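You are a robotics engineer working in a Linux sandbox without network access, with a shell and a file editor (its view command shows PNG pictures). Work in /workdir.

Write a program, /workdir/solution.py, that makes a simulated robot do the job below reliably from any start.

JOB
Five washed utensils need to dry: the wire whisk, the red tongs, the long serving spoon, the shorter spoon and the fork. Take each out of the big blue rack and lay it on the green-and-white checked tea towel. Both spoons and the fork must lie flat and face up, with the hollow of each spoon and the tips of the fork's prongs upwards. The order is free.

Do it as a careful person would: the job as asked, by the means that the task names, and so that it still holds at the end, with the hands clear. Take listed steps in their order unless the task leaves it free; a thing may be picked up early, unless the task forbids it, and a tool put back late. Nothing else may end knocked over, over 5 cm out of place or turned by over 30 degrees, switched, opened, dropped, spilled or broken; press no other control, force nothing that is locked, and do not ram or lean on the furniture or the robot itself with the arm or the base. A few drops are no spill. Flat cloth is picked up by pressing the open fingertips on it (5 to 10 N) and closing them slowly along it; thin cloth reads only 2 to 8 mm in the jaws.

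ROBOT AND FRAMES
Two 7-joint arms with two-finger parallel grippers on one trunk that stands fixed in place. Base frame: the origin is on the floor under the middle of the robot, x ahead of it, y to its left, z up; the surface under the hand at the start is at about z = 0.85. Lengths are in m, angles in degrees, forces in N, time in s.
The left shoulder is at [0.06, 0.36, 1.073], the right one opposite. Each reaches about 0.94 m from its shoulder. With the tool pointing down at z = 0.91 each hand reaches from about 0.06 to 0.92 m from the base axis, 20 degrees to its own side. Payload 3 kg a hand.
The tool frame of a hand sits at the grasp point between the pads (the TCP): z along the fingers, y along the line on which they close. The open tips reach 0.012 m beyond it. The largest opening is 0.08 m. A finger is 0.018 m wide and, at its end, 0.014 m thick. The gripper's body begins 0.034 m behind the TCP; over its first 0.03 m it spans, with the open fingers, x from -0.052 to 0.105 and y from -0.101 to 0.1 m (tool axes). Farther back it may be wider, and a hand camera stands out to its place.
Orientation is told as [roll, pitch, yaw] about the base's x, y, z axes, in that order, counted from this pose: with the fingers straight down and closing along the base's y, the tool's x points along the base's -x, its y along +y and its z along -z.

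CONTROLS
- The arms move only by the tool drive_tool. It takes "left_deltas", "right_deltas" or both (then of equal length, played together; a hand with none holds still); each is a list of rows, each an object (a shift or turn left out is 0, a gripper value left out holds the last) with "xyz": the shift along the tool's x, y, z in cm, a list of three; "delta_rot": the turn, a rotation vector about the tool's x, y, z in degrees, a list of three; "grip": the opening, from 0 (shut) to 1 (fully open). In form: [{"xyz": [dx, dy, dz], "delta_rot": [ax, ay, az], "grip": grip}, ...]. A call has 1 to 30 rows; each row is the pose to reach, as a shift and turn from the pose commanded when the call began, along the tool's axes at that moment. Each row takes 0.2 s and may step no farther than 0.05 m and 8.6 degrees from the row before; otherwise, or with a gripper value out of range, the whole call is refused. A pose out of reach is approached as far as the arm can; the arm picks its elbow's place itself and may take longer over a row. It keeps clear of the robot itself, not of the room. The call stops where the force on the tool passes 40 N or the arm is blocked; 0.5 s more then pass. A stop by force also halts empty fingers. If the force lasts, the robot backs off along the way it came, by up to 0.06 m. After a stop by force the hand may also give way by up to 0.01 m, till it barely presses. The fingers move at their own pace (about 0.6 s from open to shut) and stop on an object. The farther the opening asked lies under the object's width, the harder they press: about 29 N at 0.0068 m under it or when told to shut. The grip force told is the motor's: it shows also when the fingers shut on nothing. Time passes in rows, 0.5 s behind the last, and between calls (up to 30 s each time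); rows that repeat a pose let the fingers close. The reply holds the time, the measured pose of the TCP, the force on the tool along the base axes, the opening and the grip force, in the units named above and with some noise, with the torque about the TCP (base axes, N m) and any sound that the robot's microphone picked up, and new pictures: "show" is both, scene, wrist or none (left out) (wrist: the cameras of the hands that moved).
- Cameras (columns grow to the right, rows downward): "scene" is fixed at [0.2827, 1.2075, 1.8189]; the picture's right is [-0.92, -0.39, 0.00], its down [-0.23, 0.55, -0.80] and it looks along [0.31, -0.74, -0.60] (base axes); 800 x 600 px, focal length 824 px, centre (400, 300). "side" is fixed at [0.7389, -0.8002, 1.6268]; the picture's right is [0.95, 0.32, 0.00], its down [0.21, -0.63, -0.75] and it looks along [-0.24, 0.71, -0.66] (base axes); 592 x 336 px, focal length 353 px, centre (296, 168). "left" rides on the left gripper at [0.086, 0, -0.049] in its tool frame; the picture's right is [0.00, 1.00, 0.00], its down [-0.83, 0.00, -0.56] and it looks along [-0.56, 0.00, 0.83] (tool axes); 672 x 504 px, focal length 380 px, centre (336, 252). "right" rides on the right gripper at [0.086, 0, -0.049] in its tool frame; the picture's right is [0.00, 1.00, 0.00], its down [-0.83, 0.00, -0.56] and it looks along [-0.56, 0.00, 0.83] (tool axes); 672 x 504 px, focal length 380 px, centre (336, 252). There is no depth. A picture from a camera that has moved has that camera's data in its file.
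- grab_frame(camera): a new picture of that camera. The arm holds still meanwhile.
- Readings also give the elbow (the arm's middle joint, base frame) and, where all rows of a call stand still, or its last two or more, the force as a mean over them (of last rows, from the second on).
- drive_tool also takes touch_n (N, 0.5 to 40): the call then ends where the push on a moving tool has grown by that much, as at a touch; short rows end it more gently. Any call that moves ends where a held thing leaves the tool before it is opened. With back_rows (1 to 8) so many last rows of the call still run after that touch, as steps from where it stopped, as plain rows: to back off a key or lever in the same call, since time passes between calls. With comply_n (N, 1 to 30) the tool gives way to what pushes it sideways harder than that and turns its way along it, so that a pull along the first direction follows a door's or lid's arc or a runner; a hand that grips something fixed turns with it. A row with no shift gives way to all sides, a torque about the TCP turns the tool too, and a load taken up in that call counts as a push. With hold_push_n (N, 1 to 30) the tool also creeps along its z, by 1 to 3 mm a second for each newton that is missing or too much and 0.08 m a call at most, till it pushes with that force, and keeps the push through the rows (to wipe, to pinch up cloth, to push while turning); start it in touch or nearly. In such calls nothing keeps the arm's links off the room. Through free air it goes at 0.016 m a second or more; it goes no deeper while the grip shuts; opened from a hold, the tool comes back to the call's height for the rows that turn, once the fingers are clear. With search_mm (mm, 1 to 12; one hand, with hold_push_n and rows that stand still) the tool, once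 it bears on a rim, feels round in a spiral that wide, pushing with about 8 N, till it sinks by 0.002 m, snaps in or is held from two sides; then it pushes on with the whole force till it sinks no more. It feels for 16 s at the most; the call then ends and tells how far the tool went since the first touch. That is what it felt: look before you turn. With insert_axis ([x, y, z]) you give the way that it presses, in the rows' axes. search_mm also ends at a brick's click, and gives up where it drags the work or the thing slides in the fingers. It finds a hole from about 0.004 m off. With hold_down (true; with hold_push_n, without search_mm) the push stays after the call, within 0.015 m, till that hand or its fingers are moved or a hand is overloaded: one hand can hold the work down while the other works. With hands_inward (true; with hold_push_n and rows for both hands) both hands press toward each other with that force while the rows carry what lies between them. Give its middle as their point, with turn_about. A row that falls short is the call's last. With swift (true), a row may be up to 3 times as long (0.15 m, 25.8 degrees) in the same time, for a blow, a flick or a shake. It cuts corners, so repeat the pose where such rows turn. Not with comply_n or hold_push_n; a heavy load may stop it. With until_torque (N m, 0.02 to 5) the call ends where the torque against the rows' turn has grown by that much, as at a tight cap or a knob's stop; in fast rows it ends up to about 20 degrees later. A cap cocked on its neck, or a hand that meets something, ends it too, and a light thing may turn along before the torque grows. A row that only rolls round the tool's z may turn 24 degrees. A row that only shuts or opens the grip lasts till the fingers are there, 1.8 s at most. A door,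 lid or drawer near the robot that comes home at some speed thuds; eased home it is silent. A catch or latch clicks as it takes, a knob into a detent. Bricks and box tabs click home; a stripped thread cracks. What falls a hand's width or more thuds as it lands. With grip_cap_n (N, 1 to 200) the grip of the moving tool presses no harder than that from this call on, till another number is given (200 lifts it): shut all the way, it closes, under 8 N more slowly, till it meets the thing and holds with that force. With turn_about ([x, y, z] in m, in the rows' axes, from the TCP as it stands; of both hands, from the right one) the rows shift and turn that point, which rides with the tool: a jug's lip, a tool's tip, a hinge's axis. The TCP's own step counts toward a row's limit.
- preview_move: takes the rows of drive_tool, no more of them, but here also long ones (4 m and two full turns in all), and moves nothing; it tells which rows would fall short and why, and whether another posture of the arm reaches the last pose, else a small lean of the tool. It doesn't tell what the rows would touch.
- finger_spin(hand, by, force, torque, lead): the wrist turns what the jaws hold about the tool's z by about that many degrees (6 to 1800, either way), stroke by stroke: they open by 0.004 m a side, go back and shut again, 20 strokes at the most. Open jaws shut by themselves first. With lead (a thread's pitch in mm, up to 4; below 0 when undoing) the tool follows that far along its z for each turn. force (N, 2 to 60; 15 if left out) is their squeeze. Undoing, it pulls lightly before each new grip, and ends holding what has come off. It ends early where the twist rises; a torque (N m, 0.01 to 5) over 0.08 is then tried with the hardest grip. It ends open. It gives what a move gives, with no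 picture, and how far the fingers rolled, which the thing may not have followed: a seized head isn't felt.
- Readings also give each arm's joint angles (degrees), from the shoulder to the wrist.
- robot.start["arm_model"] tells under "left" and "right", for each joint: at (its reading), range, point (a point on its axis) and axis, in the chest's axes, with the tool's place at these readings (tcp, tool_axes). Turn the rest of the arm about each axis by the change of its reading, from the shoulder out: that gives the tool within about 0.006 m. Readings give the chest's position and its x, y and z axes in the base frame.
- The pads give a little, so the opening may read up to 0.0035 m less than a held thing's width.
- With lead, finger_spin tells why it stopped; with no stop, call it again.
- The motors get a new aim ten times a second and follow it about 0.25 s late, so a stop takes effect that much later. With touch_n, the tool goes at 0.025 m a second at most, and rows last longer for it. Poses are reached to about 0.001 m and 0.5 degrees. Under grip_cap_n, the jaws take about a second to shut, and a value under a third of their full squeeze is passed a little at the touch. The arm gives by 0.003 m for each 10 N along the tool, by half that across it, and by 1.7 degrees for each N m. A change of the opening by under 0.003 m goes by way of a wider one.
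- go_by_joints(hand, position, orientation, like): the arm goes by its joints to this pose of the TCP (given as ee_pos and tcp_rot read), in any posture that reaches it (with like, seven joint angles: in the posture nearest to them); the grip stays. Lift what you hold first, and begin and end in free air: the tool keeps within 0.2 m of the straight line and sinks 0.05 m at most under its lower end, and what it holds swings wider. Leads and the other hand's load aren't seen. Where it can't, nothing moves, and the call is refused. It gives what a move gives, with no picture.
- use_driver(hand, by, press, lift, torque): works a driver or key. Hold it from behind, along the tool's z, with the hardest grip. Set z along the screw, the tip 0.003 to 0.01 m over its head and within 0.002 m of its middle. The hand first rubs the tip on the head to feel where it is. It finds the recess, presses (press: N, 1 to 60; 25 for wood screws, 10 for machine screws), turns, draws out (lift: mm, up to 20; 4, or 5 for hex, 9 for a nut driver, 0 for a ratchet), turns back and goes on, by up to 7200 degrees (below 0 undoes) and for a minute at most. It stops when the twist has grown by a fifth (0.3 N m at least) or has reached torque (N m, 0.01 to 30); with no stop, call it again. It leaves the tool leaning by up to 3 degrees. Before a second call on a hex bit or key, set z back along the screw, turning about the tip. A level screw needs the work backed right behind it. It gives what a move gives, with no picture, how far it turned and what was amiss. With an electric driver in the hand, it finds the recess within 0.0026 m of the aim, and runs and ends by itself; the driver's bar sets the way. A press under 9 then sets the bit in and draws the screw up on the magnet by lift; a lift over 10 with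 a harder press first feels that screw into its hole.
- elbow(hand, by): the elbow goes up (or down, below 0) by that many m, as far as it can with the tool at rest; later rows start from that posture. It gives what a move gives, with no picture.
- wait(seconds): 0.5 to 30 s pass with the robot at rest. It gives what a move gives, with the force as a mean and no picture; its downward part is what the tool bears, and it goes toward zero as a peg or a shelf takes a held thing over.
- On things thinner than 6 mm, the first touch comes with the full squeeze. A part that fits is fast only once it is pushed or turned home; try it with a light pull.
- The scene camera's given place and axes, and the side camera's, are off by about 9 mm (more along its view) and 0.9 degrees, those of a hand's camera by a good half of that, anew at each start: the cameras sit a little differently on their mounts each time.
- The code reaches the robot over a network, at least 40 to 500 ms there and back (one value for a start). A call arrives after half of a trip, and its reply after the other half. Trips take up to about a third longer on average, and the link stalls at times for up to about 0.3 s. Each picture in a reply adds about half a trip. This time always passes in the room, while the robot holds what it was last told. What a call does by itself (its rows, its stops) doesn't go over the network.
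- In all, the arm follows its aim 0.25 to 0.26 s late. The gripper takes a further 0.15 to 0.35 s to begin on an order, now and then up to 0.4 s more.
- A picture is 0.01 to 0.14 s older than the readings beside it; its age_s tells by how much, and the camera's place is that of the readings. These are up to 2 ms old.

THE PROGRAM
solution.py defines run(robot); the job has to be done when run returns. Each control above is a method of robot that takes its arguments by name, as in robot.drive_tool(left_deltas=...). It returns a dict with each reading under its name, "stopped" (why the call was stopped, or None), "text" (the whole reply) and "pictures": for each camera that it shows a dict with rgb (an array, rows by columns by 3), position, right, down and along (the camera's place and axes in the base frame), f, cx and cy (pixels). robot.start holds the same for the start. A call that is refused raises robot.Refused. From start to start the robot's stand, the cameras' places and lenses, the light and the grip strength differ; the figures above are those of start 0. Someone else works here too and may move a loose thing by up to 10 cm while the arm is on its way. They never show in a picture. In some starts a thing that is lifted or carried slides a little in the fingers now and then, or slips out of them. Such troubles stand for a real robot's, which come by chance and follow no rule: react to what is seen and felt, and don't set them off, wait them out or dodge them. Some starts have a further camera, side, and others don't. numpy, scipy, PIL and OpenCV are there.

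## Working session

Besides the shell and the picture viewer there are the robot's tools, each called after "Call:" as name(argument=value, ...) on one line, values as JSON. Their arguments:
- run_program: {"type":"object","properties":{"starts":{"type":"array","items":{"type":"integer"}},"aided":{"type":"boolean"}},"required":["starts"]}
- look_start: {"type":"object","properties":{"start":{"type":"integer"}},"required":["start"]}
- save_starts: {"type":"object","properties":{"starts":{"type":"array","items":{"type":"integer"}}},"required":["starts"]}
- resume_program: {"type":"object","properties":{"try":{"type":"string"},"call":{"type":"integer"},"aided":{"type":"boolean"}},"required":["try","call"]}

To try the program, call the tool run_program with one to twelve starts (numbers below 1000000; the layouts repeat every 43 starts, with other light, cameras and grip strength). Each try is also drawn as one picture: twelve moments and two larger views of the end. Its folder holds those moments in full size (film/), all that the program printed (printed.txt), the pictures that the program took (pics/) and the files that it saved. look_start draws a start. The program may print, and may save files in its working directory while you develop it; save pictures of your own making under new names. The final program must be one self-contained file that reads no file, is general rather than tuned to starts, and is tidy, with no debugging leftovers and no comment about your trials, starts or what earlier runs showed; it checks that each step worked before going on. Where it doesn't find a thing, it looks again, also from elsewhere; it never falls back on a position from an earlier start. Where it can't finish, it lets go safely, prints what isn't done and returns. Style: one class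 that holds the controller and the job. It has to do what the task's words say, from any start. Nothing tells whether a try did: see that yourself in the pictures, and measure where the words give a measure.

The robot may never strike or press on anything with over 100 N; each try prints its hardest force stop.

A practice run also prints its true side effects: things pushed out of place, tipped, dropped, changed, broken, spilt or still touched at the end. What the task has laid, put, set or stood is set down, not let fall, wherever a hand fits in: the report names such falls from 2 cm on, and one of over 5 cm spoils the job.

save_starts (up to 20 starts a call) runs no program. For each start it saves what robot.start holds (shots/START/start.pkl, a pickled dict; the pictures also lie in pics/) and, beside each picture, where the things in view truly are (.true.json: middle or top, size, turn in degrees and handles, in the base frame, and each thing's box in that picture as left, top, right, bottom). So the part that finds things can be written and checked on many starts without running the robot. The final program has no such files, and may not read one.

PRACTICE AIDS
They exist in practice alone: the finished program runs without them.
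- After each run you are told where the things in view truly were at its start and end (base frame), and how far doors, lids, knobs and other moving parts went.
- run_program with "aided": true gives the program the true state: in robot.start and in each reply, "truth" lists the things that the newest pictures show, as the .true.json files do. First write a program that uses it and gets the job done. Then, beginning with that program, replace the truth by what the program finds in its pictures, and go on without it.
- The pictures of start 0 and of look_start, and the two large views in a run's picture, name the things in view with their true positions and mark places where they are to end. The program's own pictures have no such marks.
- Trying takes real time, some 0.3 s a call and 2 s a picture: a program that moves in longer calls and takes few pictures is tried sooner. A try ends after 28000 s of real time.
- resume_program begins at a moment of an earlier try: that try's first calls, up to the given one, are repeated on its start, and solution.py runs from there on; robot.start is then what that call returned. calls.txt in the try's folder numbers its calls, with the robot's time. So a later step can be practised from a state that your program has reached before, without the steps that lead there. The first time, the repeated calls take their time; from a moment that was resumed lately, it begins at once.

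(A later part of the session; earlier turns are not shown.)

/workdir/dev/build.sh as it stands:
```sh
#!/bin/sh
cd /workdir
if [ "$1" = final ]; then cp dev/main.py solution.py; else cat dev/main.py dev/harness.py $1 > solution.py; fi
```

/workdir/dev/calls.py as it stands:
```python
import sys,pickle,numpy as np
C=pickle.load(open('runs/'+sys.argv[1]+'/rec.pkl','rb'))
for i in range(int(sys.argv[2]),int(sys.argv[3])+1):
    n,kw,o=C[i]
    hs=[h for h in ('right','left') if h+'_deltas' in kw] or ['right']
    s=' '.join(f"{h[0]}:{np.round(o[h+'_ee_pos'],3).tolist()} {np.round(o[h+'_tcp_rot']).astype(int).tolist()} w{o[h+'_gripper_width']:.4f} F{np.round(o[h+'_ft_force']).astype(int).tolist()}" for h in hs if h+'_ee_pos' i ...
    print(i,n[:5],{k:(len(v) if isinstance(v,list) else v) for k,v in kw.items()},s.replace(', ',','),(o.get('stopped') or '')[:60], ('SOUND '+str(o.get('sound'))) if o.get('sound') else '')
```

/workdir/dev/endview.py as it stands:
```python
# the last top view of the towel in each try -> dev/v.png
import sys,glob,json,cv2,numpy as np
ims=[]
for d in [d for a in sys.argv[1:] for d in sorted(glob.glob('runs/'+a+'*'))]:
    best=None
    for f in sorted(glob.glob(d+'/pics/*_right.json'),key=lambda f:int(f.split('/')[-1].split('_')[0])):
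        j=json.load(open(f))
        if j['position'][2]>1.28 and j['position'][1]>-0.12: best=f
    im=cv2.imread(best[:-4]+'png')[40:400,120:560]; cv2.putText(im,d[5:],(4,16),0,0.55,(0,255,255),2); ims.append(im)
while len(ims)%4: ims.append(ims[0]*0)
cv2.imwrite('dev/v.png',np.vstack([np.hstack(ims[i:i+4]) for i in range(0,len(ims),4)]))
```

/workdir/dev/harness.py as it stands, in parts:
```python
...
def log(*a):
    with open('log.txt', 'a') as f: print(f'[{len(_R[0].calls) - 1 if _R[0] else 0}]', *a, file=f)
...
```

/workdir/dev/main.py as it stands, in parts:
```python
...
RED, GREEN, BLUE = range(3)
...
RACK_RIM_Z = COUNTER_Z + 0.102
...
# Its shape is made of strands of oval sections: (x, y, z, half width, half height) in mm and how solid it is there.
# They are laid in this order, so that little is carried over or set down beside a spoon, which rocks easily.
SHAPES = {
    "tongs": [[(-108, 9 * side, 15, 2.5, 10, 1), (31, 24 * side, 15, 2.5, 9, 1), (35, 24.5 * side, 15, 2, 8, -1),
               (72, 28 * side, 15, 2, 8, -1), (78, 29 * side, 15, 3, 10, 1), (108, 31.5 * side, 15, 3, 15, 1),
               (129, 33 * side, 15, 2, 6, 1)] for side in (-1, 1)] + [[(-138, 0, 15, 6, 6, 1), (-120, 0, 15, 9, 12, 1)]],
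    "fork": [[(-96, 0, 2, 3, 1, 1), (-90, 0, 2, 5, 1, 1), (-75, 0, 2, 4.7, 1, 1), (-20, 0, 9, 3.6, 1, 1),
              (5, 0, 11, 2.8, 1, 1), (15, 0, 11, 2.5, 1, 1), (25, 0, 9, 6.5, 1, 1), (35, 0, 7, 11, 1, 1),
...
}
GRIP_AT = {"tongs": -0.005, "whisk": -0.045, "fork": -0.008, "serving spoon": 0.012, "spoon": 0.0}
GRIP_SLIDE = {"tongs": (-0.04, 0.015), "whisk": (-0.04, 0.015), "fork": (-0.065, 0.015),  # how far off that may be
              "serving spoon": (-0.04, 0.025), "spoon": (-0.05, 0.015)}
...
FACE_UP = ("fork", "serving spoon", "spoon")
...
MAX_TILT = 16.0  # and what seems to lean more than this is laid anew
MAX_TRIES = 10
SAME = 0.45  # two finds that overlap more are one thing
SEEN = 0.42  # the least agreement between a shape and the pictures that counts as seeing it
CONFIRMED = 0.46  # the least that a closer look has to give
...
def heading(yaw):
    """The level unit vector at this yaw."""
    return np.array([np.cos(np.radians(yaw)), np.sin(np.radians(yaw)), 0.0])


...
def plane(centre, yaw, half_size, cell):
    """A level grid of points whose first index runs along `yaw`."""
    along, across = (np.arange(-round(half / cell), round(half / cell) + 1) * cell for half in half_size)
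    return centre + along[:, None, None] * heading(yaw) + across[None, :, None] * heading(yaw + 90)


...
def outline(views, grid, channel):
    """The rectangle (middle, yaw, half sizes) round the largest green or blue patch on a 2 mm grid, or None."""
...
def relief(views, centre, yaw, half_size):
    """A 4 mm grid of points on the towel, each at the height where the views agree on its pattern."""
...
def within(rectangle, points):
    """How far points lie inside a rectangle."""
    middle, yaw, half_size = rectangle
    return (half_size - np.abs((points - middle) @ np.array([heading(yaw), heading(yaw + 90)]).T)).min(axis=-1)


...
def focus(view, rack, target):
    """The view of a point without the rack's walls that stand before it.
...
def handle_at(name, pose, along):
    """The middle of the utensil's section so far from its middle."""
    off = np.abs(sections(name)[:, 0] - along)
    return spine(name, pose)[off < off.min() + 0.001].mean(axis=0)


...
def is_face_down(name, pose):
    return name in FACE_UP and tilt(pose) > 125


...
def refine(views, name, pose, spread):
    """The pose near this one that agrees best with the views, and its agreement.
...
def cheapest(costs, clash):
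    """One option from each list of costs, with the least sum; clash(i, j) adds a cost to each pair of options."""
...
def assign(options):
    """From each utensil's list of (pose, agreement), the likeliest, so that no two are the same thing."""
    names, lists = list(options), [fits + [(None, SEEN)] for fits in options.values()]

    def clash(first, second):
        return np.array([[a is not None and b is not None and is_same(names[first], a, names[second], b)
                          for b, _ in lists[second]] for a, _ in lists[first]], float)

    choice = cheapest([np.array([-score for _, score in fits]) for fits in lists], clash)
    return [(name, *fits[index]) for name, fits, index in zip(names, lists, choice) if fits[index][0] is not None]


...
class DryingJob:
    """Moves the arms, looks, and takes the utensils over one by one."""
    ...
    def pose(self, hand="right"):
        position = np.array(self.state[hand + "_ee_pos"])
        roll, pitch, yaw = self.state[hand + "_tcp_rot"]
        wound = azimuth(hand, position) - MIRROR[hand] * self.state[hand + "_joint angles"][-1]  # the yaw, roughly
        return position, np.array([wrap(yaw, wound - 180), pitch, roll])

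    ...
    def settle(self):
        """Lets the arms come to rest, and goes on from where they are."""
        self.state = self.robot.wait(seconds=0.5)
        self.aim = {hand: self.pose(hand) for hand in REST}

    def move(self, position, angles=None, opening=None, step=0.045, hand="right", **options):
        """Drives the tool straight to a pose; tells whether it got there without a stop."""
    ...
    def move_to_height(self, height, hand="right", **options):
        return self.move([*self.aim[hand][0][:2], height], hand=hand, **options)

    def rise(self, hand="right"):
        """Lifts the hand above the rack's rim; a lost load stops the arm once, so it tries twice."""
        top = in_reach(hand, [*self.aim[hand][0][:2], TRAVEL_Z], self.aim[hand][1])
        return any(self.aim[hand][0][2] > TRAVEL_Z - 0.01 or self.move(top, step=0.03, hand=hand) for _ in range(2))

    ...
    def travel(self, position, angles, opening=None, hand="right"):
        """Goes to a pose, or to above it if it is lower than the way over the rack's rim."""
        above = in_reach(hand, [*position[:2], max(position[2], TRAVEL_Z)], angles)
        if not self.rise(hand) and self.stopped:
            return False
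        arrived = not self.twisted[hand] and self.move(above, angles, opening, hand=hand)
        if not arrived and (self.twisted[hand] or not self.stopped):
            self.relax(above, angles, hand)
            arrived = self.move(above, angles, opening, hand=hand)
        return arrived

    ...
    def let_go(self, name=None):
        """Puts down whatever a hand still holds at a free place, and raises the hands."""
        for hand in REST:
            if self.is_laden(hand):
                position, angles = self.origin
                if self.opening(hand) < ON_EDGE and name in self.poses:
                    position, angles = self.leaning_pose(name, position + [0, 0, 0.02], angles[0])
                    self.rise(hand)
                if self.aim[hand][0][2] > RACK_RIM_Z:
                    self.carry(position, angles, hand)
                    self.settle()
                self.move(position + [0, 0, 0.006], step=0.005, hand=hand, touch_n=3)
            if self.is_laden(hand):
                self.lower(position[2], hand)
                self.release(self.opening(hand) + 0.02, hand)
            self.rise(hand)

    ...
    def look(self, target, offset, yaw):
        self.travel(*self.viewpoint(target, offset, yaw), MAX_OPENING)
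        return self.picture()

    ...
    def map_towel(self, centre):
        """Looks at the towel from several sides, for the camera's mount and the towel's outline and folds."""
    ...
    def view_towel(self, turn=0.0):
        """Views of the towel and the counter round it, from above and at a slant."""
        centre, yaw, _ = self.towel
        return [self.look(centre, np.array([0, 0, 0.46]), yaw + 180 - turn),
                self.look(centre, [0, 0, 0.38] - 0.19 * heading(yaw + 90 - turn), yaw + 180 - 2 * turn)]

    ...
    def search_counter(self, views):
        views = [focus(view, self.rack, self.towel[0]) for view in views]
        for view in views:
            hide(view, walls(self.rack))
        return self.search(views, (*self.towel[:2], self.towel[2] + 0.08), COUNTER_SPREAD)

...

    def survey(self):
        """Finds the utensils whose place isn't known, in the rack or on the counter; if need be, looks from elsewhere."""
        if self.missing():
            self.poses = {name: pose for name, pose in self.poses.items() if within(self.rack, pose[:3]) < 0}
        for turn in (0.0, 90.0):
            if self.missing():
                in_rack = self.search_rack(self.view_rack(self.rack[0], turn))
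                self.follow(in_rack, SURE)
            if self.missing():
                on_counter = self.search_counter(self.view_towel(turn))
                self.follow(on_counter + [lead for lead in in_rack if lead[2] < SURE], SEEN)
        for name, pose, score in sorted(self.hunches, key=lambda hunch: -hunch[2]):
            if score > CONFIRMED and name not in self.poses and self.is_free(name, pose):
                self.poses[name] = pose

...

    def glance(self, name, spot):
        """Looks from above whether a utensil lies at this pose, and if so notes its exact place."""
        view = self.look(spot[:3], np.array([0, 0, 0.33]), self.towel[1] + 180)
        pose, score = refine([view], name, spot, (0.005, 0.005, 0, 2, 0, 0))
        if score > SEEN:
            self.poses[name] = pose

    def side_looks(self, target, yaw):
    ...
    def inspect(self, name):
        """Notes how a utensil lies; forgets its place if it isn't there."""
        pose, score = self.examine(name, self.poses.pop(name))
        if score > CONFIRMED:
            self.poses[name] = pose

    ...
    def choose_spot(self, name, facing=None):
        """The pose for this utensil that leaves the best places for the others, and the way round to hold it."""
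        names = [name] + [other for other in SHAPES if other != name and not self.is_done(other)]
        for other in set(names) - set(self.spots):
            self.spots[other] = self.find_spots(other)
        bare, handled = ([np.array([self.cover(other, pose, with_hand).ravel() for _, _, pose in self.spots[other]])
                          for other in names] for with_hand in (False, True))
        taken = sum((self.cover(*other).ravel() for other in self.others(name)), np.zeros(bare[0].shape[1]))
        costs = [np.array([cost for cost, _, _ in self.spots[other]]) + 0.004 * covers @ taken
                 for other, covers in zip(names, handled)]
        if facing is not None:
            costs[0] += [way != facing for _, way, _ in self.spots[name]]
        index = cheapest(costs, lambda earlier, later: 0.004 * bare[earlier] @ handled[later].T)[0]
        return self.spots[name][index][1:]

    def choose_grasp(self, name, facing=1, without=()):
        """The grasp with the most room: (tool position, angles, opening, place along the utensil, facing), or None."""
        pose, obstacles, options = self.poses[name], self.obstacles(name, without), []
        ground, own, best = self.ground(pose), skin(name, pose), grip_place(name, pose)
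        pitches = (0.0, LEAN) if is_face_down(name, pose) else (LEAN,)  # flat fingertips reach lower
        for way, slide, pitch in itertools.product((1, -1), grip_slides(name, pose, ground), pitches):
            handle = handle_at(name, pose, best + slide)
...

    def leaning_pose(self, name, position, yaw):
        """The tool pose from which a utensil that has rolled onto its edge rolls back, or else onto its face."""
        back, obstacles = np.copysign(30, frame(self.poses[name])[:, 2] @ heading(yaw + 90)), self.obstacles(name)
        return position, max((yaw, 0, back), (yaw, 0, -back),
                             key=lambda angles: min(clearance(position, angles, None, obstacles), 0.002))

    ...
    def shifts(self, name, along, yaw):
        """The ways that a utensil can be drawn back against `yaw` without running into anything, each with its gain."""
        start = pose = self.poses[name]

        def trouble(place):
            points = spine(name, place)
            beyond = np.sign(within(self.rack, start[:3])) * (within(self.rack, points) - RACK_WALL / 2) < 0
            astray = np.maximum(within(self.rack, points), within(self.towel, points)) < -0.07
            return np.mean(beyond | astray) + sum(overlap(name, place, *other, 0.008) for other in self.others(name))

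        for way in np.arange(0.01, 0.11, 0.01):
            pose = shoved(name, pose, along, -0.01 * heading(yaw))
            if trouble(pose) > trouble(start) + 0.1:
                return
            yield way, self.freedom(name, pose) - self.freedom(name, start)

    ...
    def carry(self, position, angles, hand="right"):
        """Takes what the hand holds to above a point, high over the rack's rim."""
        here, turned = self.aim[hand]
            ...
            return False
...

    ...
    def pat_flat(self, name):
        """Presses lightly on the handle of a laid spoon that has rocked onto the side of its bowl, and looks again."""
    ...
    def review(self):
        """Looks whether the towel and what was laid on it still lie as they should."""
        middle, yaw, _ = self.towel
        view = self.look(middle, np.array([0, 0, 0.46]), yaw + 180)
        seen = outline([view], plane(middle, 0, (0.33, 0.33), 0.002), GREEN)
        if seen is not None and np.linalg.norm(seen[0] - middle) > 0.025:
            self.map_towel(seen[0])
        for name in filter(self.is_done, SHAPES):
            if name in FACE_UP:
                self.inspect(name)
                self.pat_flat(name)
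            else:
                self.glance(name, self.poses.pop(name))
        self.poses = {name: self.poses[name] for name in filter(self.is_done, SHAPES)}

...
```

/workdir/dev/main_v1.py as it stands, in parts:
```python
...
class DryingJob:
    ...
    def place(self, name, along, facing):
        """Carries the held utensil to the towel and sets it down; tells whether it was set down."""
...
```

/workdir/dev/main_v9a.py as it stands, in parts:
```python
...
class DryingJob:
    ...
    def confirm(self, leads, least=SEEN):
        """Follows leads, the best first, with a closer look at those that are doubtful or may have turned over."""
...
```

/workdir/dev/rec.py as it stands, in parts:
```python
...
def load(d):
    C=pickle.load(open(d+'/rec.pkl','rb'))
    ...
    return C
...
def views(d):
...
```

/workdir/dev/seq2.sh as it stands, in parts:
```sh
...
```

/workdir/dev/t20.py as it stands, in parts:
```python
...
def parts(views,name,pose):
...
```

View /workdir/dev/v.png

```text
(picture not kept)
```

```bash
cd /workdir; python3 dev/calls.py 030_start14 127 139 | cut -c1-150; python3 dev/calls.py 030_start14 196 205 | cut -c1-150; python3 dev/calls.py 030_start14 238 243 | cut -c1-150
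```

```text
127 drive {'right_deltas': 13} r:[0.472,-0.043,1.022] [0,15,6] w0.0797 F[0,0,0]  
128 drive {'right_deltas': 5} r:[0.473,-0.042,0.939] [0,15,6] w0.0797 F[1,-1,0]  
129 wait {'seconds': 0.5} r:[0.473,-0.042,0.939] [0,15,6] w0.0797 F[0,-1,0]  
130 grab_ {'camera': 'right'}   
131 drive {'right_deltas': 4} r:[0.475,-0.044,0.928] [0,15,6] w0.0299 F[0,0,0]  
132 drive {'right_deltas': 11, 'touch_n': 4} r:[0.475,-0.043,0.872] [0,15,6] w0.0299 F[-1,0,1]  
133 drive {'right_deltas': 12, 'touch_n': 2.5} r:[0.474,-0.044,0.871] [0,15,6] w0.0301 F[0,-1,1] stopped in row 5 (right hand): the force on the tool 
134 wait {'seconds': 0.5} r:[0.474,-0.044,0.87] [0,15,6] w0.0301 F[-1,0,1]  
135 drive {'right_deltas': 1} r:[0.474,-0.042,0.874] [0,15,6] w0.0301 F[0,-1,0]  
136 drive {'right_deltas': 2} r:[0.474,-0.042,0.874] [0,15,6] w0.0069 F[0,0,-1]  
137 drive {'right_deltas': 4} r:[0.474,-0.044,0.884] [0,15,6] w0.0000 F[0,0,0] stopped in row 4 (right hand): the held thing left the tool; 
138 wait {'seconds': 0.5} r:[0.474,-0.044,0.884] [0,15,6] w0.0000 F[0,0,1]  
139 drive {'right_deltas': 5} r:[0.473,-0.044,1.018] [0,15,6] w0.0000 F[-2,1,0]  
196 wait {'seconds': 0.5} r:[0.472,-0.043,0.872] [0,15,5] w0.0305 F[1,-1,1]  
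197 drive {'right_deltas': 1} r:[0.472,-0.043,0.875] [0,15,5] w0.0306 F[0,0,-1]  
198 drive {'right_deltas': 2} r:[0.472,-0.043,0.876] [0,15,5] w0.0000 F[0,-1,1] stopped in row 2 (right hand): the held thing left the tool; 
199 wait {'seconds': 0.5} r:[0.472,-0.043,0.876] [0,15,5] w0.0000 F[0,0,1]  
200 drive {'right_deltas': 2} r:[0.472,-0.043,0.876] [0,15,5] w0.0000 F[0,-2,1]  
201 drive {'right_deltas': 2} r:[0.472,-0.043,0.876] [0,15,5] w0.0063 F[0,-1,0]  
202 drive {'right_deltas': 2} r:[0.472,-0.043,0.876] [0,15,5] w0.0183 F[1,0,0]  
203 drive {'right_deltas': 2} r:[0.472,-0.043,0.876] [0,15,5] w0.0299 F[-1,0,1]  
204 drive {'right_deltas': 4} r:[0.472,-0.042,0.899] [0,15,5] w0.0299 F[1,0,0]  
205 drive {'right_deltas': 4} r:[0.473,-0.043,1.019] [0,15,5] w0.0299 F[0,0,0]  
238 drive {'right_deltas': 1} r:[0.365,0.063,0.983] [0,-12,97] w0.0000 F[1,-1,0]  
239 wait {'seconds': 0.5} r:[0.365,0.063,0.982] [0,-12,97] w0.0000 F[0,-1,0]  
240 drive {'right_deltas': 28, 'touch_n': 2.5} r:[0.37,0.055,0.898] [0,-12,97] w0.0000 F[0,0,0]  
241 drive {'right_deltas': 7, 'touch_n': 2.5} r:[0.368,0.056,0.892] [0,-12,97] w0.0000 F[0,0,0]  
242 drive {'right_deltas': 27, 'touch_n': 5} r:[0.381,-0.049,0.892] [0,-12,97] w0.0000 F[0,0,-1]  
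243 wait {'seconds': 0.5} r:[0.38,-0.049,0.892] [0,-12,97] w0.0000 F[0,0,1]  
```

```bash
cd /workdir
python3 - <<'E'
import glob,pickle,numpy as np,re
n=0
for d in sorted(glob.glob('runs/0*')):
    if int(d[5:8])<14 or d[5:8] in ('018','020','021','027','029'): continue
    try: C=pickle.load(open(d+'/rec.pkl','rb')); L=open(d+'/log.txt').read()
    except Exception: continue
    tw=None; truth={}; prev=None; out_s=[]
    T=[]
    for i,(nm,kw,o) in enumerate(C):
        for t in o.get('truth') or []:
            if 'checked' in t['name']: tw=np.array(t['centre'])
        T.append(tw)
    first=next(t for t in T if t is not None)
    for i,(nm,kw,o) in enumerate(C):
        rows=kw.get('right_deltas') or []
        if nm=='drive_tool' and len(rows)==2 and rows[0]=={'grip':0.0} and o['right_ee_pos'][2]<0.93 and o['right_ee_pos'][1]>first[1]-0.245 and T[i] is not None:
            j=min(i+4,len(C)-1); mv=np.linalg.norm(T[j]-T[i-4]); w2=C[min(i+2,len(C)-1)][2].get('right_gripper_width',-1)
            out_s.append(f"{i}:v{(o['right_ee_pos'][1]-first[1])*100:.0f} z{(o['right_ee_pos'][2]-0.85)*1000:.0f} w{o['right_gripper_width']*1000:.0f}>{w2*1000:.0f}"+(f" MOVED{mv*1000:.0f}" if mv>0.006 else '')); n+=1
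    tot=np.linalg.norm((T[-1]-first)[:2])
    if out_s or tot>0.008: print(d[5:].replace('start',''),f'tot{tot*1000:.0f}','; '.join(out_s))
print(n)
E
```

```text
015_18 tot0 477:v-15 z21 w3>3
015_19 tot4 319:v12 z21 w11>0
023_18 tot2 174:v-13 z20 w24>24
023_3 tot4 295:v16 z20 w6>0; 331:v16 z21 w0>80; 365:v16 z20 w0>80; 399:v12 z20 w7>7
023_30 tot7 260:v-10 z20 w10>10
023_35 tot3 134:v-8 z21 w24>24
023_36 tot1 163:v11 z20 w24>24
025_3 tot2 16:v16 z19 w9>9; 36:v16 z19 w9>9; 59:v15 z19 w9>9; 83:v14 z24 w9>9; 104:v14 z26 w0>0; 118:v13 z26 w0>0; 134:v14 z18 w6>6
026_22 tot3 604:v-1 z43 w9>9
026_35 tot2 581:v-13 z20 w8>8
028_14 tot4 257:v-9 z21 w20>20; 295:v11 z19 w6>6; 392:v-4 z38 w8>6; 472:v-10 z42 w7>7
030_14 tot82 136:v-9 z24 w7>0; 171:v-9 z24 w6>6; 198:v-9 z26 w0>0; 200:v-9 z26 w0>18; 407:v-12 z29 w3>2 MOVED53; 576:v-5 z47 w8>0
030_18 tot3 166:v-10 z16 w10>10
030_42 tot3 224:v-11 z50 w20>20
030_5 tot6 254:v8 z20 w6>6
32
```

```bash
cd /workdir; python3 - <<'E'
import re
p='dev/main.py'; s=open(p).read()
def rep(a,b):
    global s
    assert s.count(a)==1,(s.count(a),a); s=s.replace(a,b)
# order
a=s.index('SHAPES = {'); b=s.index('}\nGRIP_AT =')
body=s[a+len('SHAPES = {\n'):b]; parts=re.split(r'(?m)^(?=    ")',body); parts={re.match(r'    "(.*?)"',x)[1]:x for x in parts if x}
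s=s[:a]+'SHAPES = {\n'+''.join(parts[k] for k in ('fork','spoon','tongs','serving spoon','whisk'))+s[b:]
rep("# They are laid in this order, so that little is carried over or set down beside a spoon, which rocks easily.",
    "# They are taken in this order, which leaves room round each, and laid from the towel's far side to its near one.")
rep('''        if facing is not None:
            costs[0] += [way != facing for _, way, _ in self.spots[name]]
        index = cheapest(costs, lambda earlier, later: 0.004 * bare[earlier] @ handled[later].T)[0]
        return self.spots[name][index][1:]
''','''        if facing is not None:
            costs[0] += [way != facing for _, way, _ in self.spots[name]]
        far = [np.array([np.linalg.norm(pose[:3] - self.rack[0]) for _, _, pose in self.spots[other]]) for other in names]

        def clash(earlier, later):
            """The cost of touching a utensil that already lies there, and of carrying another over it."""
            return 0.004 * bare[earlier] @ handled[later].T + OVER * (far[earlier][:, None] < far[later])

        PLAN[:] = cheapest(costs, clash); PLAN[:] = [(n, c[i], *self.spots[n][i][1:]) for n, c, i in zip(names, costs, PLAN)]
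        return self.spots[name][cheapest(costs, clash)[0]][1:]
''')
rep("MAX_TRIES = 10\n","MAX_TRIES = 10\nOVER = 0.03; PLAN = []\n")
open(p,'w').write(s)
E
cat > dev/t38.py <<'E'
# plans on recorded towels
import sys,os; sys.path.insert(0,'dev')
from cases import *
import main
for run in sys.argv[1:]:
    f=f'/tmp/plan_{run}.pkl'
    if not os.path.exists(f):
        V,info=views('runs/'+run); tw=info['towel']; pickle.dump((tw,info['rack'],relief(V[:6],tw[0],tw[1],tw[2]+[0.052,0.028])),open(f,'wb'))
    j=DryingJob.__new__(DryingJob); j.towel,j.rack,j.surface=pickle.load(open(f,'rb')); j.spots={}; j.poses={}; j.laid=set()
    for over in (0,0.01,0.03):
        main.OVER=over; j.choose_spot('fork')
        print(run[4:],j.rack[0][:2].round(2),over,' '.join(f"{n[:2]}:{(p[:3]-j.towel[0])@heading(j.towel[1]+90)*1000:.0f}{'+' if w>0 else '-'}{c*1000:.0f}" for n,c,w,p in main.PLAN))
E
OMP_NUM_THREADS=1 python3 dev/t38.py 030_start5 030_start18 030_start24 030_start27 030_start31 028_start18 028_start11 030_start42
```

```text
start5 [ 0.49 -0.45] 0 fo:110-59 sp:-98-62 to:18-74 se:150+122 wh:-142+112
start5 [ 0.49 -0.45] 0.01 fo:150-66 sp:110-76 to:18-74 se:-98+111 wh:-150-117
start5 [ 0.49 -0.45] 0.03 fo:150-66 sp:110-76 to:18-74 se:-98+111 wh:-150-117
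start18 [ 0.54 -0.3 ] 0 fo:-97-38 sp:159+71 to:7+64 se:115-102 wh:-145-94
start18 [ 0.54 -0.3 ] 0.01 fo:155+56 sp:115-62 to:7+64 se:-97+88 wh:-145-94
start18 [ 0.54 -0.3 ] 0.03 fo:155+56 sp:115-62 to:7+64 se:-97+88 wh:-145-94
start24 [ 0.49 -0.5 ] 0 fo:-97-48 sp:111-66 to:3+81 se:151+117 wh:-145-101
start24 [ 0.49 -0.5 ] 0.01 fo:151+64 sp:111-66 to:3+81 se:-97+116 wh:-145-101
start24 [ 0.49 -0.5 ] 0.03 fo:151+64 sp:111-66 to:3+81 se:-97+116 wh:-145-101
start27 [ 0.44 -0.5 ] 0 fo:-98-49 sp:110-69 to:6+82 se:150+108 wh:-146-98
start27 [ 0.44 -0.5 ] 0.01 fo:150+61 sp:110-69 to:6+82 se:-98+101 wh:-146-98
start27 [ 0.44 -0.5 ] 0.03 fo:150+61 sp:110-69 to:6+82 se:-98+101 wh:-146-98
start31 [ 0.49 -0.35] 0 fo:-98-43 sp:106-72 to:6+81 se:146+120 wh:-146-100
start31 [ 0.49 -0.35] 0.01 fo:146+66 sp:106-72 to:6+81 se:-98+96 wh:-146-100
start31 [ 0.49 -0.35] 0.03 fo:146+66 sp:106-72 to:6+81 se:-98+96 wh:-146-100
start18 [ 0.54 -0.3 ] 0 fo:-95-38 sp:157+59 to:9+81 se:113-105 wh:-143-96
start18 [ 0.54 -0.3 ] 0.01 fo:157+55 sp:117-56 to:9+81 se:-95+89 wh:-143-96
start18 [ 0.54 -0.3 ] 0.03 fo:157+55 sp:117-56 to:9+81 se:-95+89 wh:-143-96
start11 [ 0.49 -0.35] 0 fo:-96-39 sp:112-63 to:16-72 se:152+113 wh:-144-109
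start11 [ 0.49 -0.35] 0.01 fo:156-57 sp:116-59 to:16-72 se:-96+97 wh:-144-109
start11 [ 0.49 -0.35] 0.03 fo:156-57 sp:116-59 to:16-72 se:-96+97 wh:-144-109
start42 [ 0.49 -0.45] 0 fo:-95-40 sp:113-63 to:5+80 se:153+108 wh:-143-96
start42 [ 0.49 -0.45] 0.01 fo:157+60 sp:117-60 to:5+80 se:-95+97 wh:-143-96
start42 [ 0.49 -0.45] 0.03 fo:157+60 sp:117-60 to:5+80 se:-95+97 wh:-143-96
```

```bash
cd /workdir; python3 - <<'E'
p='dev/main.py'; s=open(p).read()
def rep(a,b):
    global s
    assert s.count(a)==1,(s.count(a),a); s=s.replace(a,b)
rep("OVER = 0.03; PLAN = []\n","")
rep("+ OVER * (far","+ 0.02 * (far")
rep("        PLAN[:] = cheapest(costs, clash); PLAN[:] = [(n, c[i], *self.spots[n][i][1:]) for n, c, i in zip(names, costs, PLAN)]\n","")
rep("choice = cheapest([np.array([-score for _, score in fits]) for fits in lists], clash)",
    "choice = cheapest([np.array([-max(score, 0) ** 2 for _, score in fits]) for fits in lists], clash)")
rep('''"""From each utensil's list of (pose, agreement), the likeliest, so that no two are the same thing."""''',
    '''"""From each utensil's list of (pose, agreement), the likeliest, so that no two are the same thing.

    Agreements are squared, since one clear find is worth more than two vague ones."""''')
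rep('''                on_counter = self.search_counter(self.view_towel(turn))
''','''                views = self.view_towel(turn)
                self.recheck(views)
                on_counter = self.search_counter(views)
''')
rep('''    def survey(self):''','''    def recheck(self, views):
        """Follows the towel and the utensils on the counter if they have been shifted; forgets those that are gone."""
        seen = outline(views, plane(self.towel[0], 0, (0.33, 0.33), 0.002), GREEN)
        if seen is not None and np.linalg.norm(seen[0] - self.towel[0]) > 0.025:
            self.map_towel(seen[0])
        for name in [name for name, pose in self.poses.items() if within(self.rack, pose[:3]) < 0]:
            self.confirm(name, self.poses.pop(name), views)

    def survey(self):''')
rep('''    def glance(self, name, spot):
        """Looks from above whether a utensil lies at this pose, and if so notes its exact place."""
        view = self.look(spot[:3], np.array([0, 0, 0.33]), self.towel[1] + 180)
        pose, score = refine([view], name, spot, (0.005, 0.005, 0, 2, 0, 0))
        if score > SEEN:
            self.poses[name] = pose
''','''    def confirm(self, name, spot, views):
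        """Notes the utensil's exact place if the views show it at about this pose on the counter."""
        pose, score = refine([focus(view, self.rack, spot[:3]) for view in views], name, spot, (0.005, 0.005, 0, 2, 0, 0))
        if score > SEEN:
            self.poses[name] = pose

    def glance(self, name, spot):
        self.confirm(name, spot, [self.look(spot[:3], np.array([0, 0, 0.33]), self.towel[1] + 180)])
''')
rep('''        middle, yaw, _ = self.towel
        view = self.look(middle, np.array([0, 0, 0.46]), yaw + 180)
        seen = outline([view], plane(middle, 0, (0.33, 0.33), 0.002), GREEN)
        if seen is not None and np.linalg.norm(seen[0] - middle) > 0.025:
            self.map_towel(seen[0])
        for name in filter(self.is_done, SHAPES):
            if name in FACE_UP:
                self.inspect(name)
                self.pat_flat(name)
            else:
                self.glance(name, self.poses.pop(name))
''','''        self.recheck(self.view_towel())
        for name in filter(self.is_done, FACE_UP):
            self.inspect(name)
            self.pat_flat(name)
''')
rep('''            pose = self.poses[name]
            play = 0.0006 if is_face_down(name, pose) else 0.0015 if within(self.rack, position) > 0 else 0.003
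            self.move_to_height(max(self.aim["right"][0][2] + play, handle_at(name, pose, along)[2] - 0.004))
''','''            self.move_to_height(self.gripping_height(name, along, self.aim["right"][0]))
''')
rep('''    def leaning_pose(self''','''    def gripping_height(self, name, along, touch):
        """The tool's height at which the fingertips just clear what they touched, and the pads have the handle."""
        pose, least = self.poses[name], touch[2] + 0.0006
        wanted = least if is_face_down(name, pose) else touch[2] + (0.0015 if within(self.rack, touch) > 0 else 0.003)
        level = handle_at(name, pose, along)[2]
        return max(np.clip(wanted, level - 0.004, level + 0.007), least)

    def leaning_pose(self''')
rep('''                    self.rise(hand)
                if self.aim[hand][0][2] > RACK_RIM_Z:
                    self.carry(position, angles, hand)
                    self.settle()
                self.move(position + [0, 0, 0.006], step=0.005, hand=hand, touch_n=3)
''','''                if self.aim[hand][0][2] > RACK_RIM_Z:
                    self.carry(position, angles, hand)
                elif angles[2]:  # it may as well be a fold of the towel, which mustn't be lifted far
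                    self.move(position + [0, 0, 0.015], angles, step=0.004, hand=hand)
                self.settle()
                self.move(position + [0, 0, 0.006], step=0.005, hand=hand, touch_n=3)
''')
open(p,'w').write(s)
E
grep -n "def let_go" -A22 dev/main.py; cat dev/t29.py | head -40
```

```text
733:    def let_go(self, name=None):
734-        """Puts down whatever a hand still holds at a free place, and raises the hands."""
735-        for hand in REST:
736-            if self.is_laden(hand):
737-                position, angles = self.origin
738-                if self.opening(hand) < ON_EDGE and name in self.poses:
739-                    position, angles = self.leaning_pose(name, position + [0, 0, 0.02], angles[0])
740-                if self.aim[hand][0][2] > RACK_RIM_Z:
741-                    self.carry(position, angles, hand)
742-                elif angles[2]:  # it may as well be a fold of the towel, which mustn't be lifted far
743-                    self.move(position + [0, 0, 0.015], angles, step=0.004, hand=hand)
744-                self.settle()
745-                self.move(position + [0, 0, 0.006], step=0.005, hand=hand, touch_n=3)
746-            if self.is_laden(hand):
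747-                self.lower(position[2], hand)
748-                self.release(self.opening(hand) + 0.02, hand)
749-            self.rise(hand)
750-
751-    def park(self, hand):
752-        if np.linalg.norm(self.aim[hand][0] - REST[hand]) > 0.02:
753-            self.travel(REST[hand], (0, 0, 0), MAX_OPENING, hand)
754-
755-    # ---- Looking ----
# search benchmark: t29.py filter module[:dict] ...
import sys,glob,time,importlib; sys.path.insert(0,'dev')
from cases import *
cv2.setNumThreads(1)
C=[c for f in sorted(glob.glob('/tmp/cases2/*.pkl')) for c in pickle.load(open(f,'rb'))]
for i,c in enumerate(C): c['i']=i; c['here']=(within(c['rack'],np.array(c['T'][c['name']]['centre']))>0)==c['in_rack']
C=[c for c in C if eval(sys.argv[1])]
for arg in sys.argv[2:]:
    mod,_,sets=arg.partition(':'); M=importlib.import_module(mod); vars(M).update(eval(sets or '{}')); M.SEEN=0.2; hit=[]; miss=[]; false=[]; t0=time.process_time()
    for c in C:
        name,T,rack,towel=c['name'],c['T'],c['rack'],c['towel']; vs=[unpack(v) for v in c['views']]
        j=M.DryingJob.__new__(M.DryingJob); j.rack,j.towel,j.false_leads,j.hunches=rack,towel,[],[]; j.poses={n:tpose(T,n) for n in SHAPES if n!=name}
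        r=((j.search_rack if c['in_rack'] else j.search_counter)(vs)+[(name,np.zeros(6),0)])[0][1:]
        centre=np.array(T[name]['centre']); ok=np.linalg.norm(r[0][:2]-centre[:2])<0.03
        (hit if ok else miss if c['here'] else false).append((round(float(r[1]),2),f"{c['run'][1:3]}_{c['run'][9:]}:{c['call']}{name[:2]}{'I' if c['in_rack'] else 'O'}t{T[name]['tilt']}"))
        c['r']=r
    pickle.dump({(c['run'],c['call'],c['name']):c['r'] for c in C},open(f'/tmp/res_{mod}.pkl','wb'))
    f=lambda L:' '.join(f'{t}={s}' for s,t in L)
    print(arg,len(hit),'hit, quartiles',np.percentile([s for s,_ in hit] or [0],[10,25,50,75]).round(2),f(sorted(hit)[:8]),f'{time.process_time()-t0:.0f}s'); print('  missed',f(miss)); print('  ',len(false),'false',f(sorted(false)[::-1][:10]),flush=True)
```

```bash
cd /workdir; cp dev/main.py dev/main_v11.py; sh dev/build.sh; python3 -c "import ast;ast.parse(open('solution.py').read())"
```

```text
(no output)
```

Call:
run_program(starts=[4,18,26,30,34,41], aided=true)

```text
start 4: the program ran to its end; ended at 407 s after 212 calls; force stops 0; side effects: none; picture: runs/031_start4/film.png
truly, at the start (base frame, m): whisk middle [0.63, -0.48, 0.89], turned -90.0 degrees; checked tea towel middle [0.474, 0.0, 0.858]; tongs middle [0.575, -0.475, 0.878], turned -90.0 degrees; serving spoon middle [0.49, -0.48, 0.874], turned -90.0 degrees; spoon middle [0.42, -0.48, 0.872], turned -90.0 degrees; fork middle [0.35, -0.48, 0.874], turned -90.0 degrees; tumbler middle [0.79, 0.05, 0.896], turned -90.0 degrees; blue cup rack middle [0.49, -0.5, 0.901], turned -90.0 degrees; mug middle [0.83, 0.202, 0.897], turned -90.0 degrees; espresso cup middle [0.78, -0.1, 0.878], turned -110.0 degrees; milk pan middle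 [0.63, 0.44, 0.899], turned 90.0 degrees; wine glass middle [0.84, -0.21, 0.952], turned -90.0 degrees; red sink plug middle [0.96, 0.07, 0.866], turned -90.0 degrees
truly, at the end (base frame, m): whisk middle [0.489, -0.14, 0.878], turned -175.0 degrees; checked tea towel middle [0.473, 0.0, 0.856]; tongs middle [0.484, 0.027, 0.866], turned 6.0 degrees; serving spoon middle [0.478, -0.09, 0.862], turned 6.0 degrees; spoon middle [0.423, 0.115, 0.86], turned -175.0 degrees; fork middle [0.422, 0.148, 0.863], turned 6.0 degrees; blue cup rack middle [0.49, -0.5, 0.901], turned -90.0 degrees; tea-stained mug middle [0.562, 0.56, 0.897], turned 85.0 degrees
truly, parts that move: middle bench drawer slides from 0 (shut) to 400 (open) mm: 0 at the start, 0 to 0 on the way, 0 at the end; spray bottle trigger turns from 0 (shut) to 20 (open) degrees: -0 at the start, -0 to -0 on the way, -0 at the end
All five utensils lie on the towel.

start 18: the program ran to its end; ended at 489 s after 240 calls; force stops 0; side effects: none; picture: runs/031_start18/film.png
truly, at the start (base frame, m): whisk middle [0.68, -0.28, 0.89], turned -90.0 degrees; checked tea towel middle [0.524, 0.2, 0.858]; tongs middle [0.625, -0.275, 0.878], turned -90.0 degrees; serving spoon middle [0.54, -0.28, 0.874], turned -90.0 degrees; spoon middle [0.47, -0.28, 0.872], turned -90.0 degrees; fork middle [0.4, -0.28, 0.874], turned -90.0 degrees; blue cup rack middle [0.54, -0.3, 0.901], turned -90.0 degrees; saucer middle [0.875, -0.426, 0.879], turned -89.0 degrees; saucer middle [0.875, -0.425, 0.872], turned -78.0 degrees; saucer middle [0.875, -0.425, 0.866], turned -93.0 degrees; saucer middle [0.875, -0.425, 0.86], turned -75.0 degrees; right bench drawer middle [0.468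, -0.283, 0.713], slid to 0.0 (shut 0.0, open 0.4); spray bottle trigger middle [1.02, -0.333, 1.075], turned to -0.0 degrees (shut 0.0, open 20.0)
truly, at the end (base frame, m): whisk middle [0.535, 0.058, 0.878], turned -174.0 degrees; checked tea towel middle [0.524, 0.196, 0.856]; tongs middle [0.511, 0.222, 0.867], turned 6.0 degrees; serving spoon middle [0.525, 0.107, 0.863], turned 6.0 degrees; spoon middle [0.473, 0.319, 0.86], turned -174.0 degrees; fork middle [0.469, 0.357, 0.863], turned 5.0 degrees; blue cup rack middle [0.54, -0.3, 0.901], turned -90.0 degrees
truly, parts that move: right bench drawer slides from 0 (shut) to 400 (open) mm: 0 at the start, 0 to 0 on the way, 0 at the end; spray bottle trigger turns from 0 (shut) to 20 (open) degrees: -0 at the start, -0 to -0 on the way, -0 at the end; middle bench drawer slides from 0 (shut) to 400 (open) mm: 0 at the start, 0 to 0 on the way, 0 at the end; left bench drawer slides from 0 (shut) to 400 (open) mm: 0 at the start, 0 to 0 on the way, 0 at the end
All five utensils lie on the towel.

start 26: the program ran to its end; ended at 845 s after 390 calls; force stops 0; side effects: none; picture: runs/031_start26/film.png
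truly, at the start (base frame, m): whisk middle [0.58, -0.48, 0.89], turned -90.0 degrees; checked tea towel middle [0.424, 0.0, 0.858]; tongs middle [0.525, -0.475, 0.878], turned -90.0 degrees; serving spoon middle [0.44, -0.48, 0.874], turned -90.0 degrees; spoon middle [0.37, -0.48, 0.872], turned -90.0 degrees; fork middle [0.3, -0.48, 0.874], turned -90.0 degrees; blue cup rack middle [0.44, -0.5, 0.901], turned -90.0 degrees; tumbler middle [0.74, 0.05, 0.896], turned -90.0 degrees
truly, at the end (base frame, m): whisk middle [0.437, -0.14, 0.878], turned -174.0 degrees; checked tea towel middle [0.425, -0.003, 0.855]; tongs middle [0.416, 0.023, 0.867], turned 9.0 degrees; serving spoon middle [0.407, 0.12, 0.862], turned 6.0 degrees; spoon middle [0.455, -0.087, 0.861], turned 7.0 degrees; fork middle [0.373, 0.152, 0.863], turned -175.0 degrees; blue cup rack middle [0.444, -0.503, 0.901], turned -90.0 degrees; tea-stained mug middle [0.512, 0.56, 0.897], turned 85.0 degrees
truly, parts that move: middle bench drawer slides from 0 (shut) to 400 (open) mm: 0 at the start, 0 to 0 on the way, 0 at the end; right bench drawer slides from 0 (shut) to 400 (open) mm: 0 at the start, 0 to 0 on the way, 0 at the end; left bench drawer slides from 0 (shut) to 400 (open) mm: 0 at the start, 0 to 0 on the way, 0 at the end; spray bottle trigger turns from 0 (shut) to 20 (open) degrees: -0 at the start, -0 to -0 on the way, -0 at the end
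All five utensils lie on the towel.

start 30: the program ran to its end; ended at 485 s after 247 calls; force stops 0; side effects: none; picture: runs/031_start30/film.png
truly, at the start (base frame, m): whisk middle [0.63, -0.33, 0.89], turned -90.0 degrees; checked tea towel middle [0.474, 0.15, 0.858]; tongs middle [0.575, -0.325, 0.878], turned -90.0 degrees; serving spoon middle [0.49, -0.33, 0.874], turned -90.0 degrees; spoon middle [0.42, -0.33, 0.872], turned -90.0 degrees; fork middle [0.35, -0.33, 0.874], turned -90.0 degrees; blue cup rack middle [0.49, -0.35, 0.901], turned -90.0 degrees; tumbler middle [0.79, 0.2, 0.896], turned -90.0 degrees; mug middle [0.83, 0.352, 0.897], turned -90.0 degrees; milk pan middle [0.63, 0.59, 0.899], turned 90.0 degrees; espresso cup middle [0.78, 0.05, 0.878], turned -110.0 degrees
truly, at the end (base frame, m): whisk middle [0.486, 0.008, 0.878], turned -175.0 degrees; checked tea towel middle [0.475, 0.146, 0.855]; tongs middle [0.459, 0.172, 0.867], turned 11.0 degrees; serving spoon middle [0.475, 0.059, 0.862], turned 6.0 degrees; spoon middle [0.425, 0.26, 0.861], turned -171.0 degrees; fork middle [0.421, 0.297, 0.863], turned 5.0 degrees; blue cup rack middle [0.49, -0.35, 0.901], turned -90.0 degrees; tea-stained mug middle [0.562, 0.71, 0.897], turned 85.0 degrees
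truly, parts that move: middle bench drawer slides from 0 (shut) to 400 (open) mm: 0 at the start, 0 to 0 on the way, 0 at the end; spray bottle trigger turns from 0 (shut) to 20 (open) degrees: -0 at the start, -0 to -0 on the way, -0 at the end
All five utensils lie on the towel.

start 34: the program ran to its end; ended at 700 s after 336 calls; force stops 0; side effects: none; picture: runs/031_start34/film.png
truly, at the start (base frame, m): whisk middle [0.63, -0.43, 0.89], turned -90.0 degrees; checked tea towel middle [0.474, 0.05, 0.858]; tongs middle [0.575, -0.425, 0.878], turned -90.0 degrees; serving spoon middle [0.49, -0.43, 0.874], turned -90.0 degrees; spoon middle [0.42, -0.43, 0.872], turned -90.0 degrees; fork middle [0.35, -0.43, 0.874], turned -90.0 degrees; blue cup rack middle [0.49, -0.45, 0.901], turned -90.0 degrees; middle bench drawer middle [0.418, 0.06, 0.713], slid to 0.0 (shut 0.0, open 0.4)
truly, at the end (base frame, m): whisk middle [0.48, -0.098, 0.868], turned -177.0 degrees; checked tea towel middle [0.473, 0.05, 0.855]; tongs middle [0.48, 0.078, 0.867], turned 7.0 degrees; serving spoon middle [0.478, -0.041, 0.862], turned 6.0 degrees; spoon middle [0.43, 0.164, 0.861], turned -174.0 degrees; fork middle [0.425, 0.202, 0.863], turned -174.0 degrees; blue cup rack middle [0.49, -0.45, 0.901], turned -90.0 degrees; tea-stained mug middle [0.562, 0.61, 0.897], turned 85.0 degrees
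truly, parts that move: middle bench drawer slides from 0 (shut) to 400 (open) mm: 0 at the start, 0 to 0 on the way, 0 at the end; right bench drawer slides from 0 (shut) to 400 (open) mm: 0 at the start, 0 to 0 on the way, 0 at the end; left bench drawer slides from 0 (shut) to 400 (open) mm: 0 at the start, 0 to 0 on the way, 0 at the end; spray bottle trigger turns from 0 (shut) to 20 (open) degrees: -0 at the start, -0 to -0 on the way, -0 at the end
All five utensils lie on the towel.

start 41: the program ran to its end; ended at 483 s after 237 calls; force stops 0; side effects: none; picture: runs/031_start41/film.png
truly, at the start (base frame, m): whisk middle [0.63, -0.43, 0.89], turned -90.0 degrees; checked tea towel middle [0.474, 0.05, 0.858]; tongs middle [0.575, -0.425, 0.878], turned -90.0 degrees; serving spoon middle [0.49, -0.43, 0.874], turned -90.0 degrees; spoon middle [0.42, -0.43, 0.872], turned -90.0 degrees; fork middle [0.35, -0.43, 0.874], turned -90.0 degrees; blue cup rack middle [0.49, -0.45, 0.901], turned -90.0 degrees; right bench drawer middle [0.418, -0.433, 0.713], slid to 0.0 (shut 0.0, open 0.4)
truly, at the end (base frame, m): whisk middle [0.482, -0.09, 0.877], turned -175.0 degrees; checked tea towel middle [0.473, 0.05, 0.855]; tongs middle [0.464, 0.077, 0.867], turned 6.0 degrees; serving spoon middle [0.48, -0.041, 0.862], turned 7.0 degrees; spoon middle [0.422, 0.164, 0.86], turned -174.0 degrees; fork middle [0.424, 0.199, 0.863], turned 6.0 degrees; blue cup rack middle [0.49, -0.45, 0.901], turned -90.0 degrees; tea-stained mug middle [0.562, 0.61, 0.897], turned 85.0 degrees
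truly, parts that move: right bench drawer slides from 0 (shut) to 400 (open) mm: 0 at the start, 0 to 0 on the way, 0 at the end; middle bench drawer slides from 0 (shut) to 400 (open) mm: 0 at the start, 0 to 0 on the way, 0 at the end; left bench drawer slides from 0 (shut) to 400 (open) mm: 0 at the start, 0 to 0 on the way, 0 at the end; spray bottle trigger turns from 0 (shut) to 20 (open) degrees: -0 at the start, -0 to -0 on the way, -0 at the end
All five utensils lie on the towel.
```

```bash
cd /workdir; sh dev/seq2.sh 031 1500 70; grep -h END runs/031_*/log.txt | cut -c1-130; python3 dev/endview.py 031
```

```text
== runs/031_start18
193 relax right w801;203 relax right w801;215 examine SV 0.70 tilt 5/2;223 relax right w801;236 relax right w801;240 END clock 488.4 cpu 48 {'fork': 3, 'spoon': 1, 'tongs': 0, 'SV': 2;

== runs/031_start26
25 search fork:0.78;71 pick spoon -1 w309;77 search spoon:0.71;86 relax right w801;92 examine spoon 0.91 tilt 11/14;103 pick spoon -1 w021;125 relax right w799;135 relax right w799;241 nudge spoon 0.055 False w001;248 search spoon:0.79;258 relax right w797;265 examine spoon 0.97 tilt 12/14;297 search spoon:0.78;307 relax right w798;314 examine spoon 0.84 tilt 176/177;341 turn_over spoon 0 1 True w802;351 set_down spoon left True w802;379 examine SV 0.66 tilt 1/1;389 examine spoon 0.71 tilt 0/1;390 END clock 844.8 cpu 116 {'fork': 3, 'spoon': 1, 'tongs': 0, 'SV':;

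== runs/031_start30
59 pick spoon -1 w801;207 relax right w795;219 examine SV 0.72 tilt 4/1;229 examine spoon 0.87 tilt 16/16;246 examine spoon 0.86 tilt 15/16;247 END clock 484.6 cpu 74 {'fork': 2, 'spoon': 16, 'tongs': 0, 'SV':;

== runs/031_start34
160 pick whisk -1 w101;175 examine whisk 0.87 tilt 6/72;189 pick whisk -1 w001;204 examine whisk 0.88 tilt 3/172;232 relax right w797;272 examine whisk 0.90 tilt 13/108;325 examine SV 0.74 tilt 4/1;336 END clock 700.2 cpu 79 {'fork': 3, 'spoon': 3, 'tongs': 0, 'SV': 1;

== runs/031_start4
201 examine SV 0.73 tilt 2/1;212 END clock 406.8 cpu 51 {'fork': 1, 'spoon': 1, 'tongs': 0, 'SV': 1;

== runs/031_start41
151 pick whisk -1 w796;165 nudge whisk 0.065 False w002;226 examine SV 0.71 tilt 2/2;237 END clock 483.1 cpu 63 {'fork': 2, 'spoon': 1, 'tongs': 1, 'SV': 2;

[240] END clock 488.4 cpu 48 {'fork': 3, 'spoon': 1, 'tongs': 0, 'serving spoon': 2, 'whisk': 0}
[390] END clock 844.8 cpu 116 {'fork': 3, 'spoon': 1, 'tongs': 0, 'serving spoon': 1, 'whisk': 0}
[247] END clock 484.6 cpu 74 {'fork': 2, 'spoon': 16, 'tongs': 0, 'serving spoon': 1, 'whisk': 0}
[336] END clock 700.2 cpu 79 {'fork': 3, 'spoon': 3, 'tongs': 0, 'serving spoon': 1, 'whisk': 107}
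[212] END clock 406.8 cpu 51 {'fork': 1, 'spoon': 1, 'tongs': 0, 'serving spoon': 1, 'whisk': 0}
[237] END clock 483.1 cpu 63 {'fork': 2, 'spoon': 1, 'tongs': 1, 'serving spoon': 2, 'whisk': 0}
```

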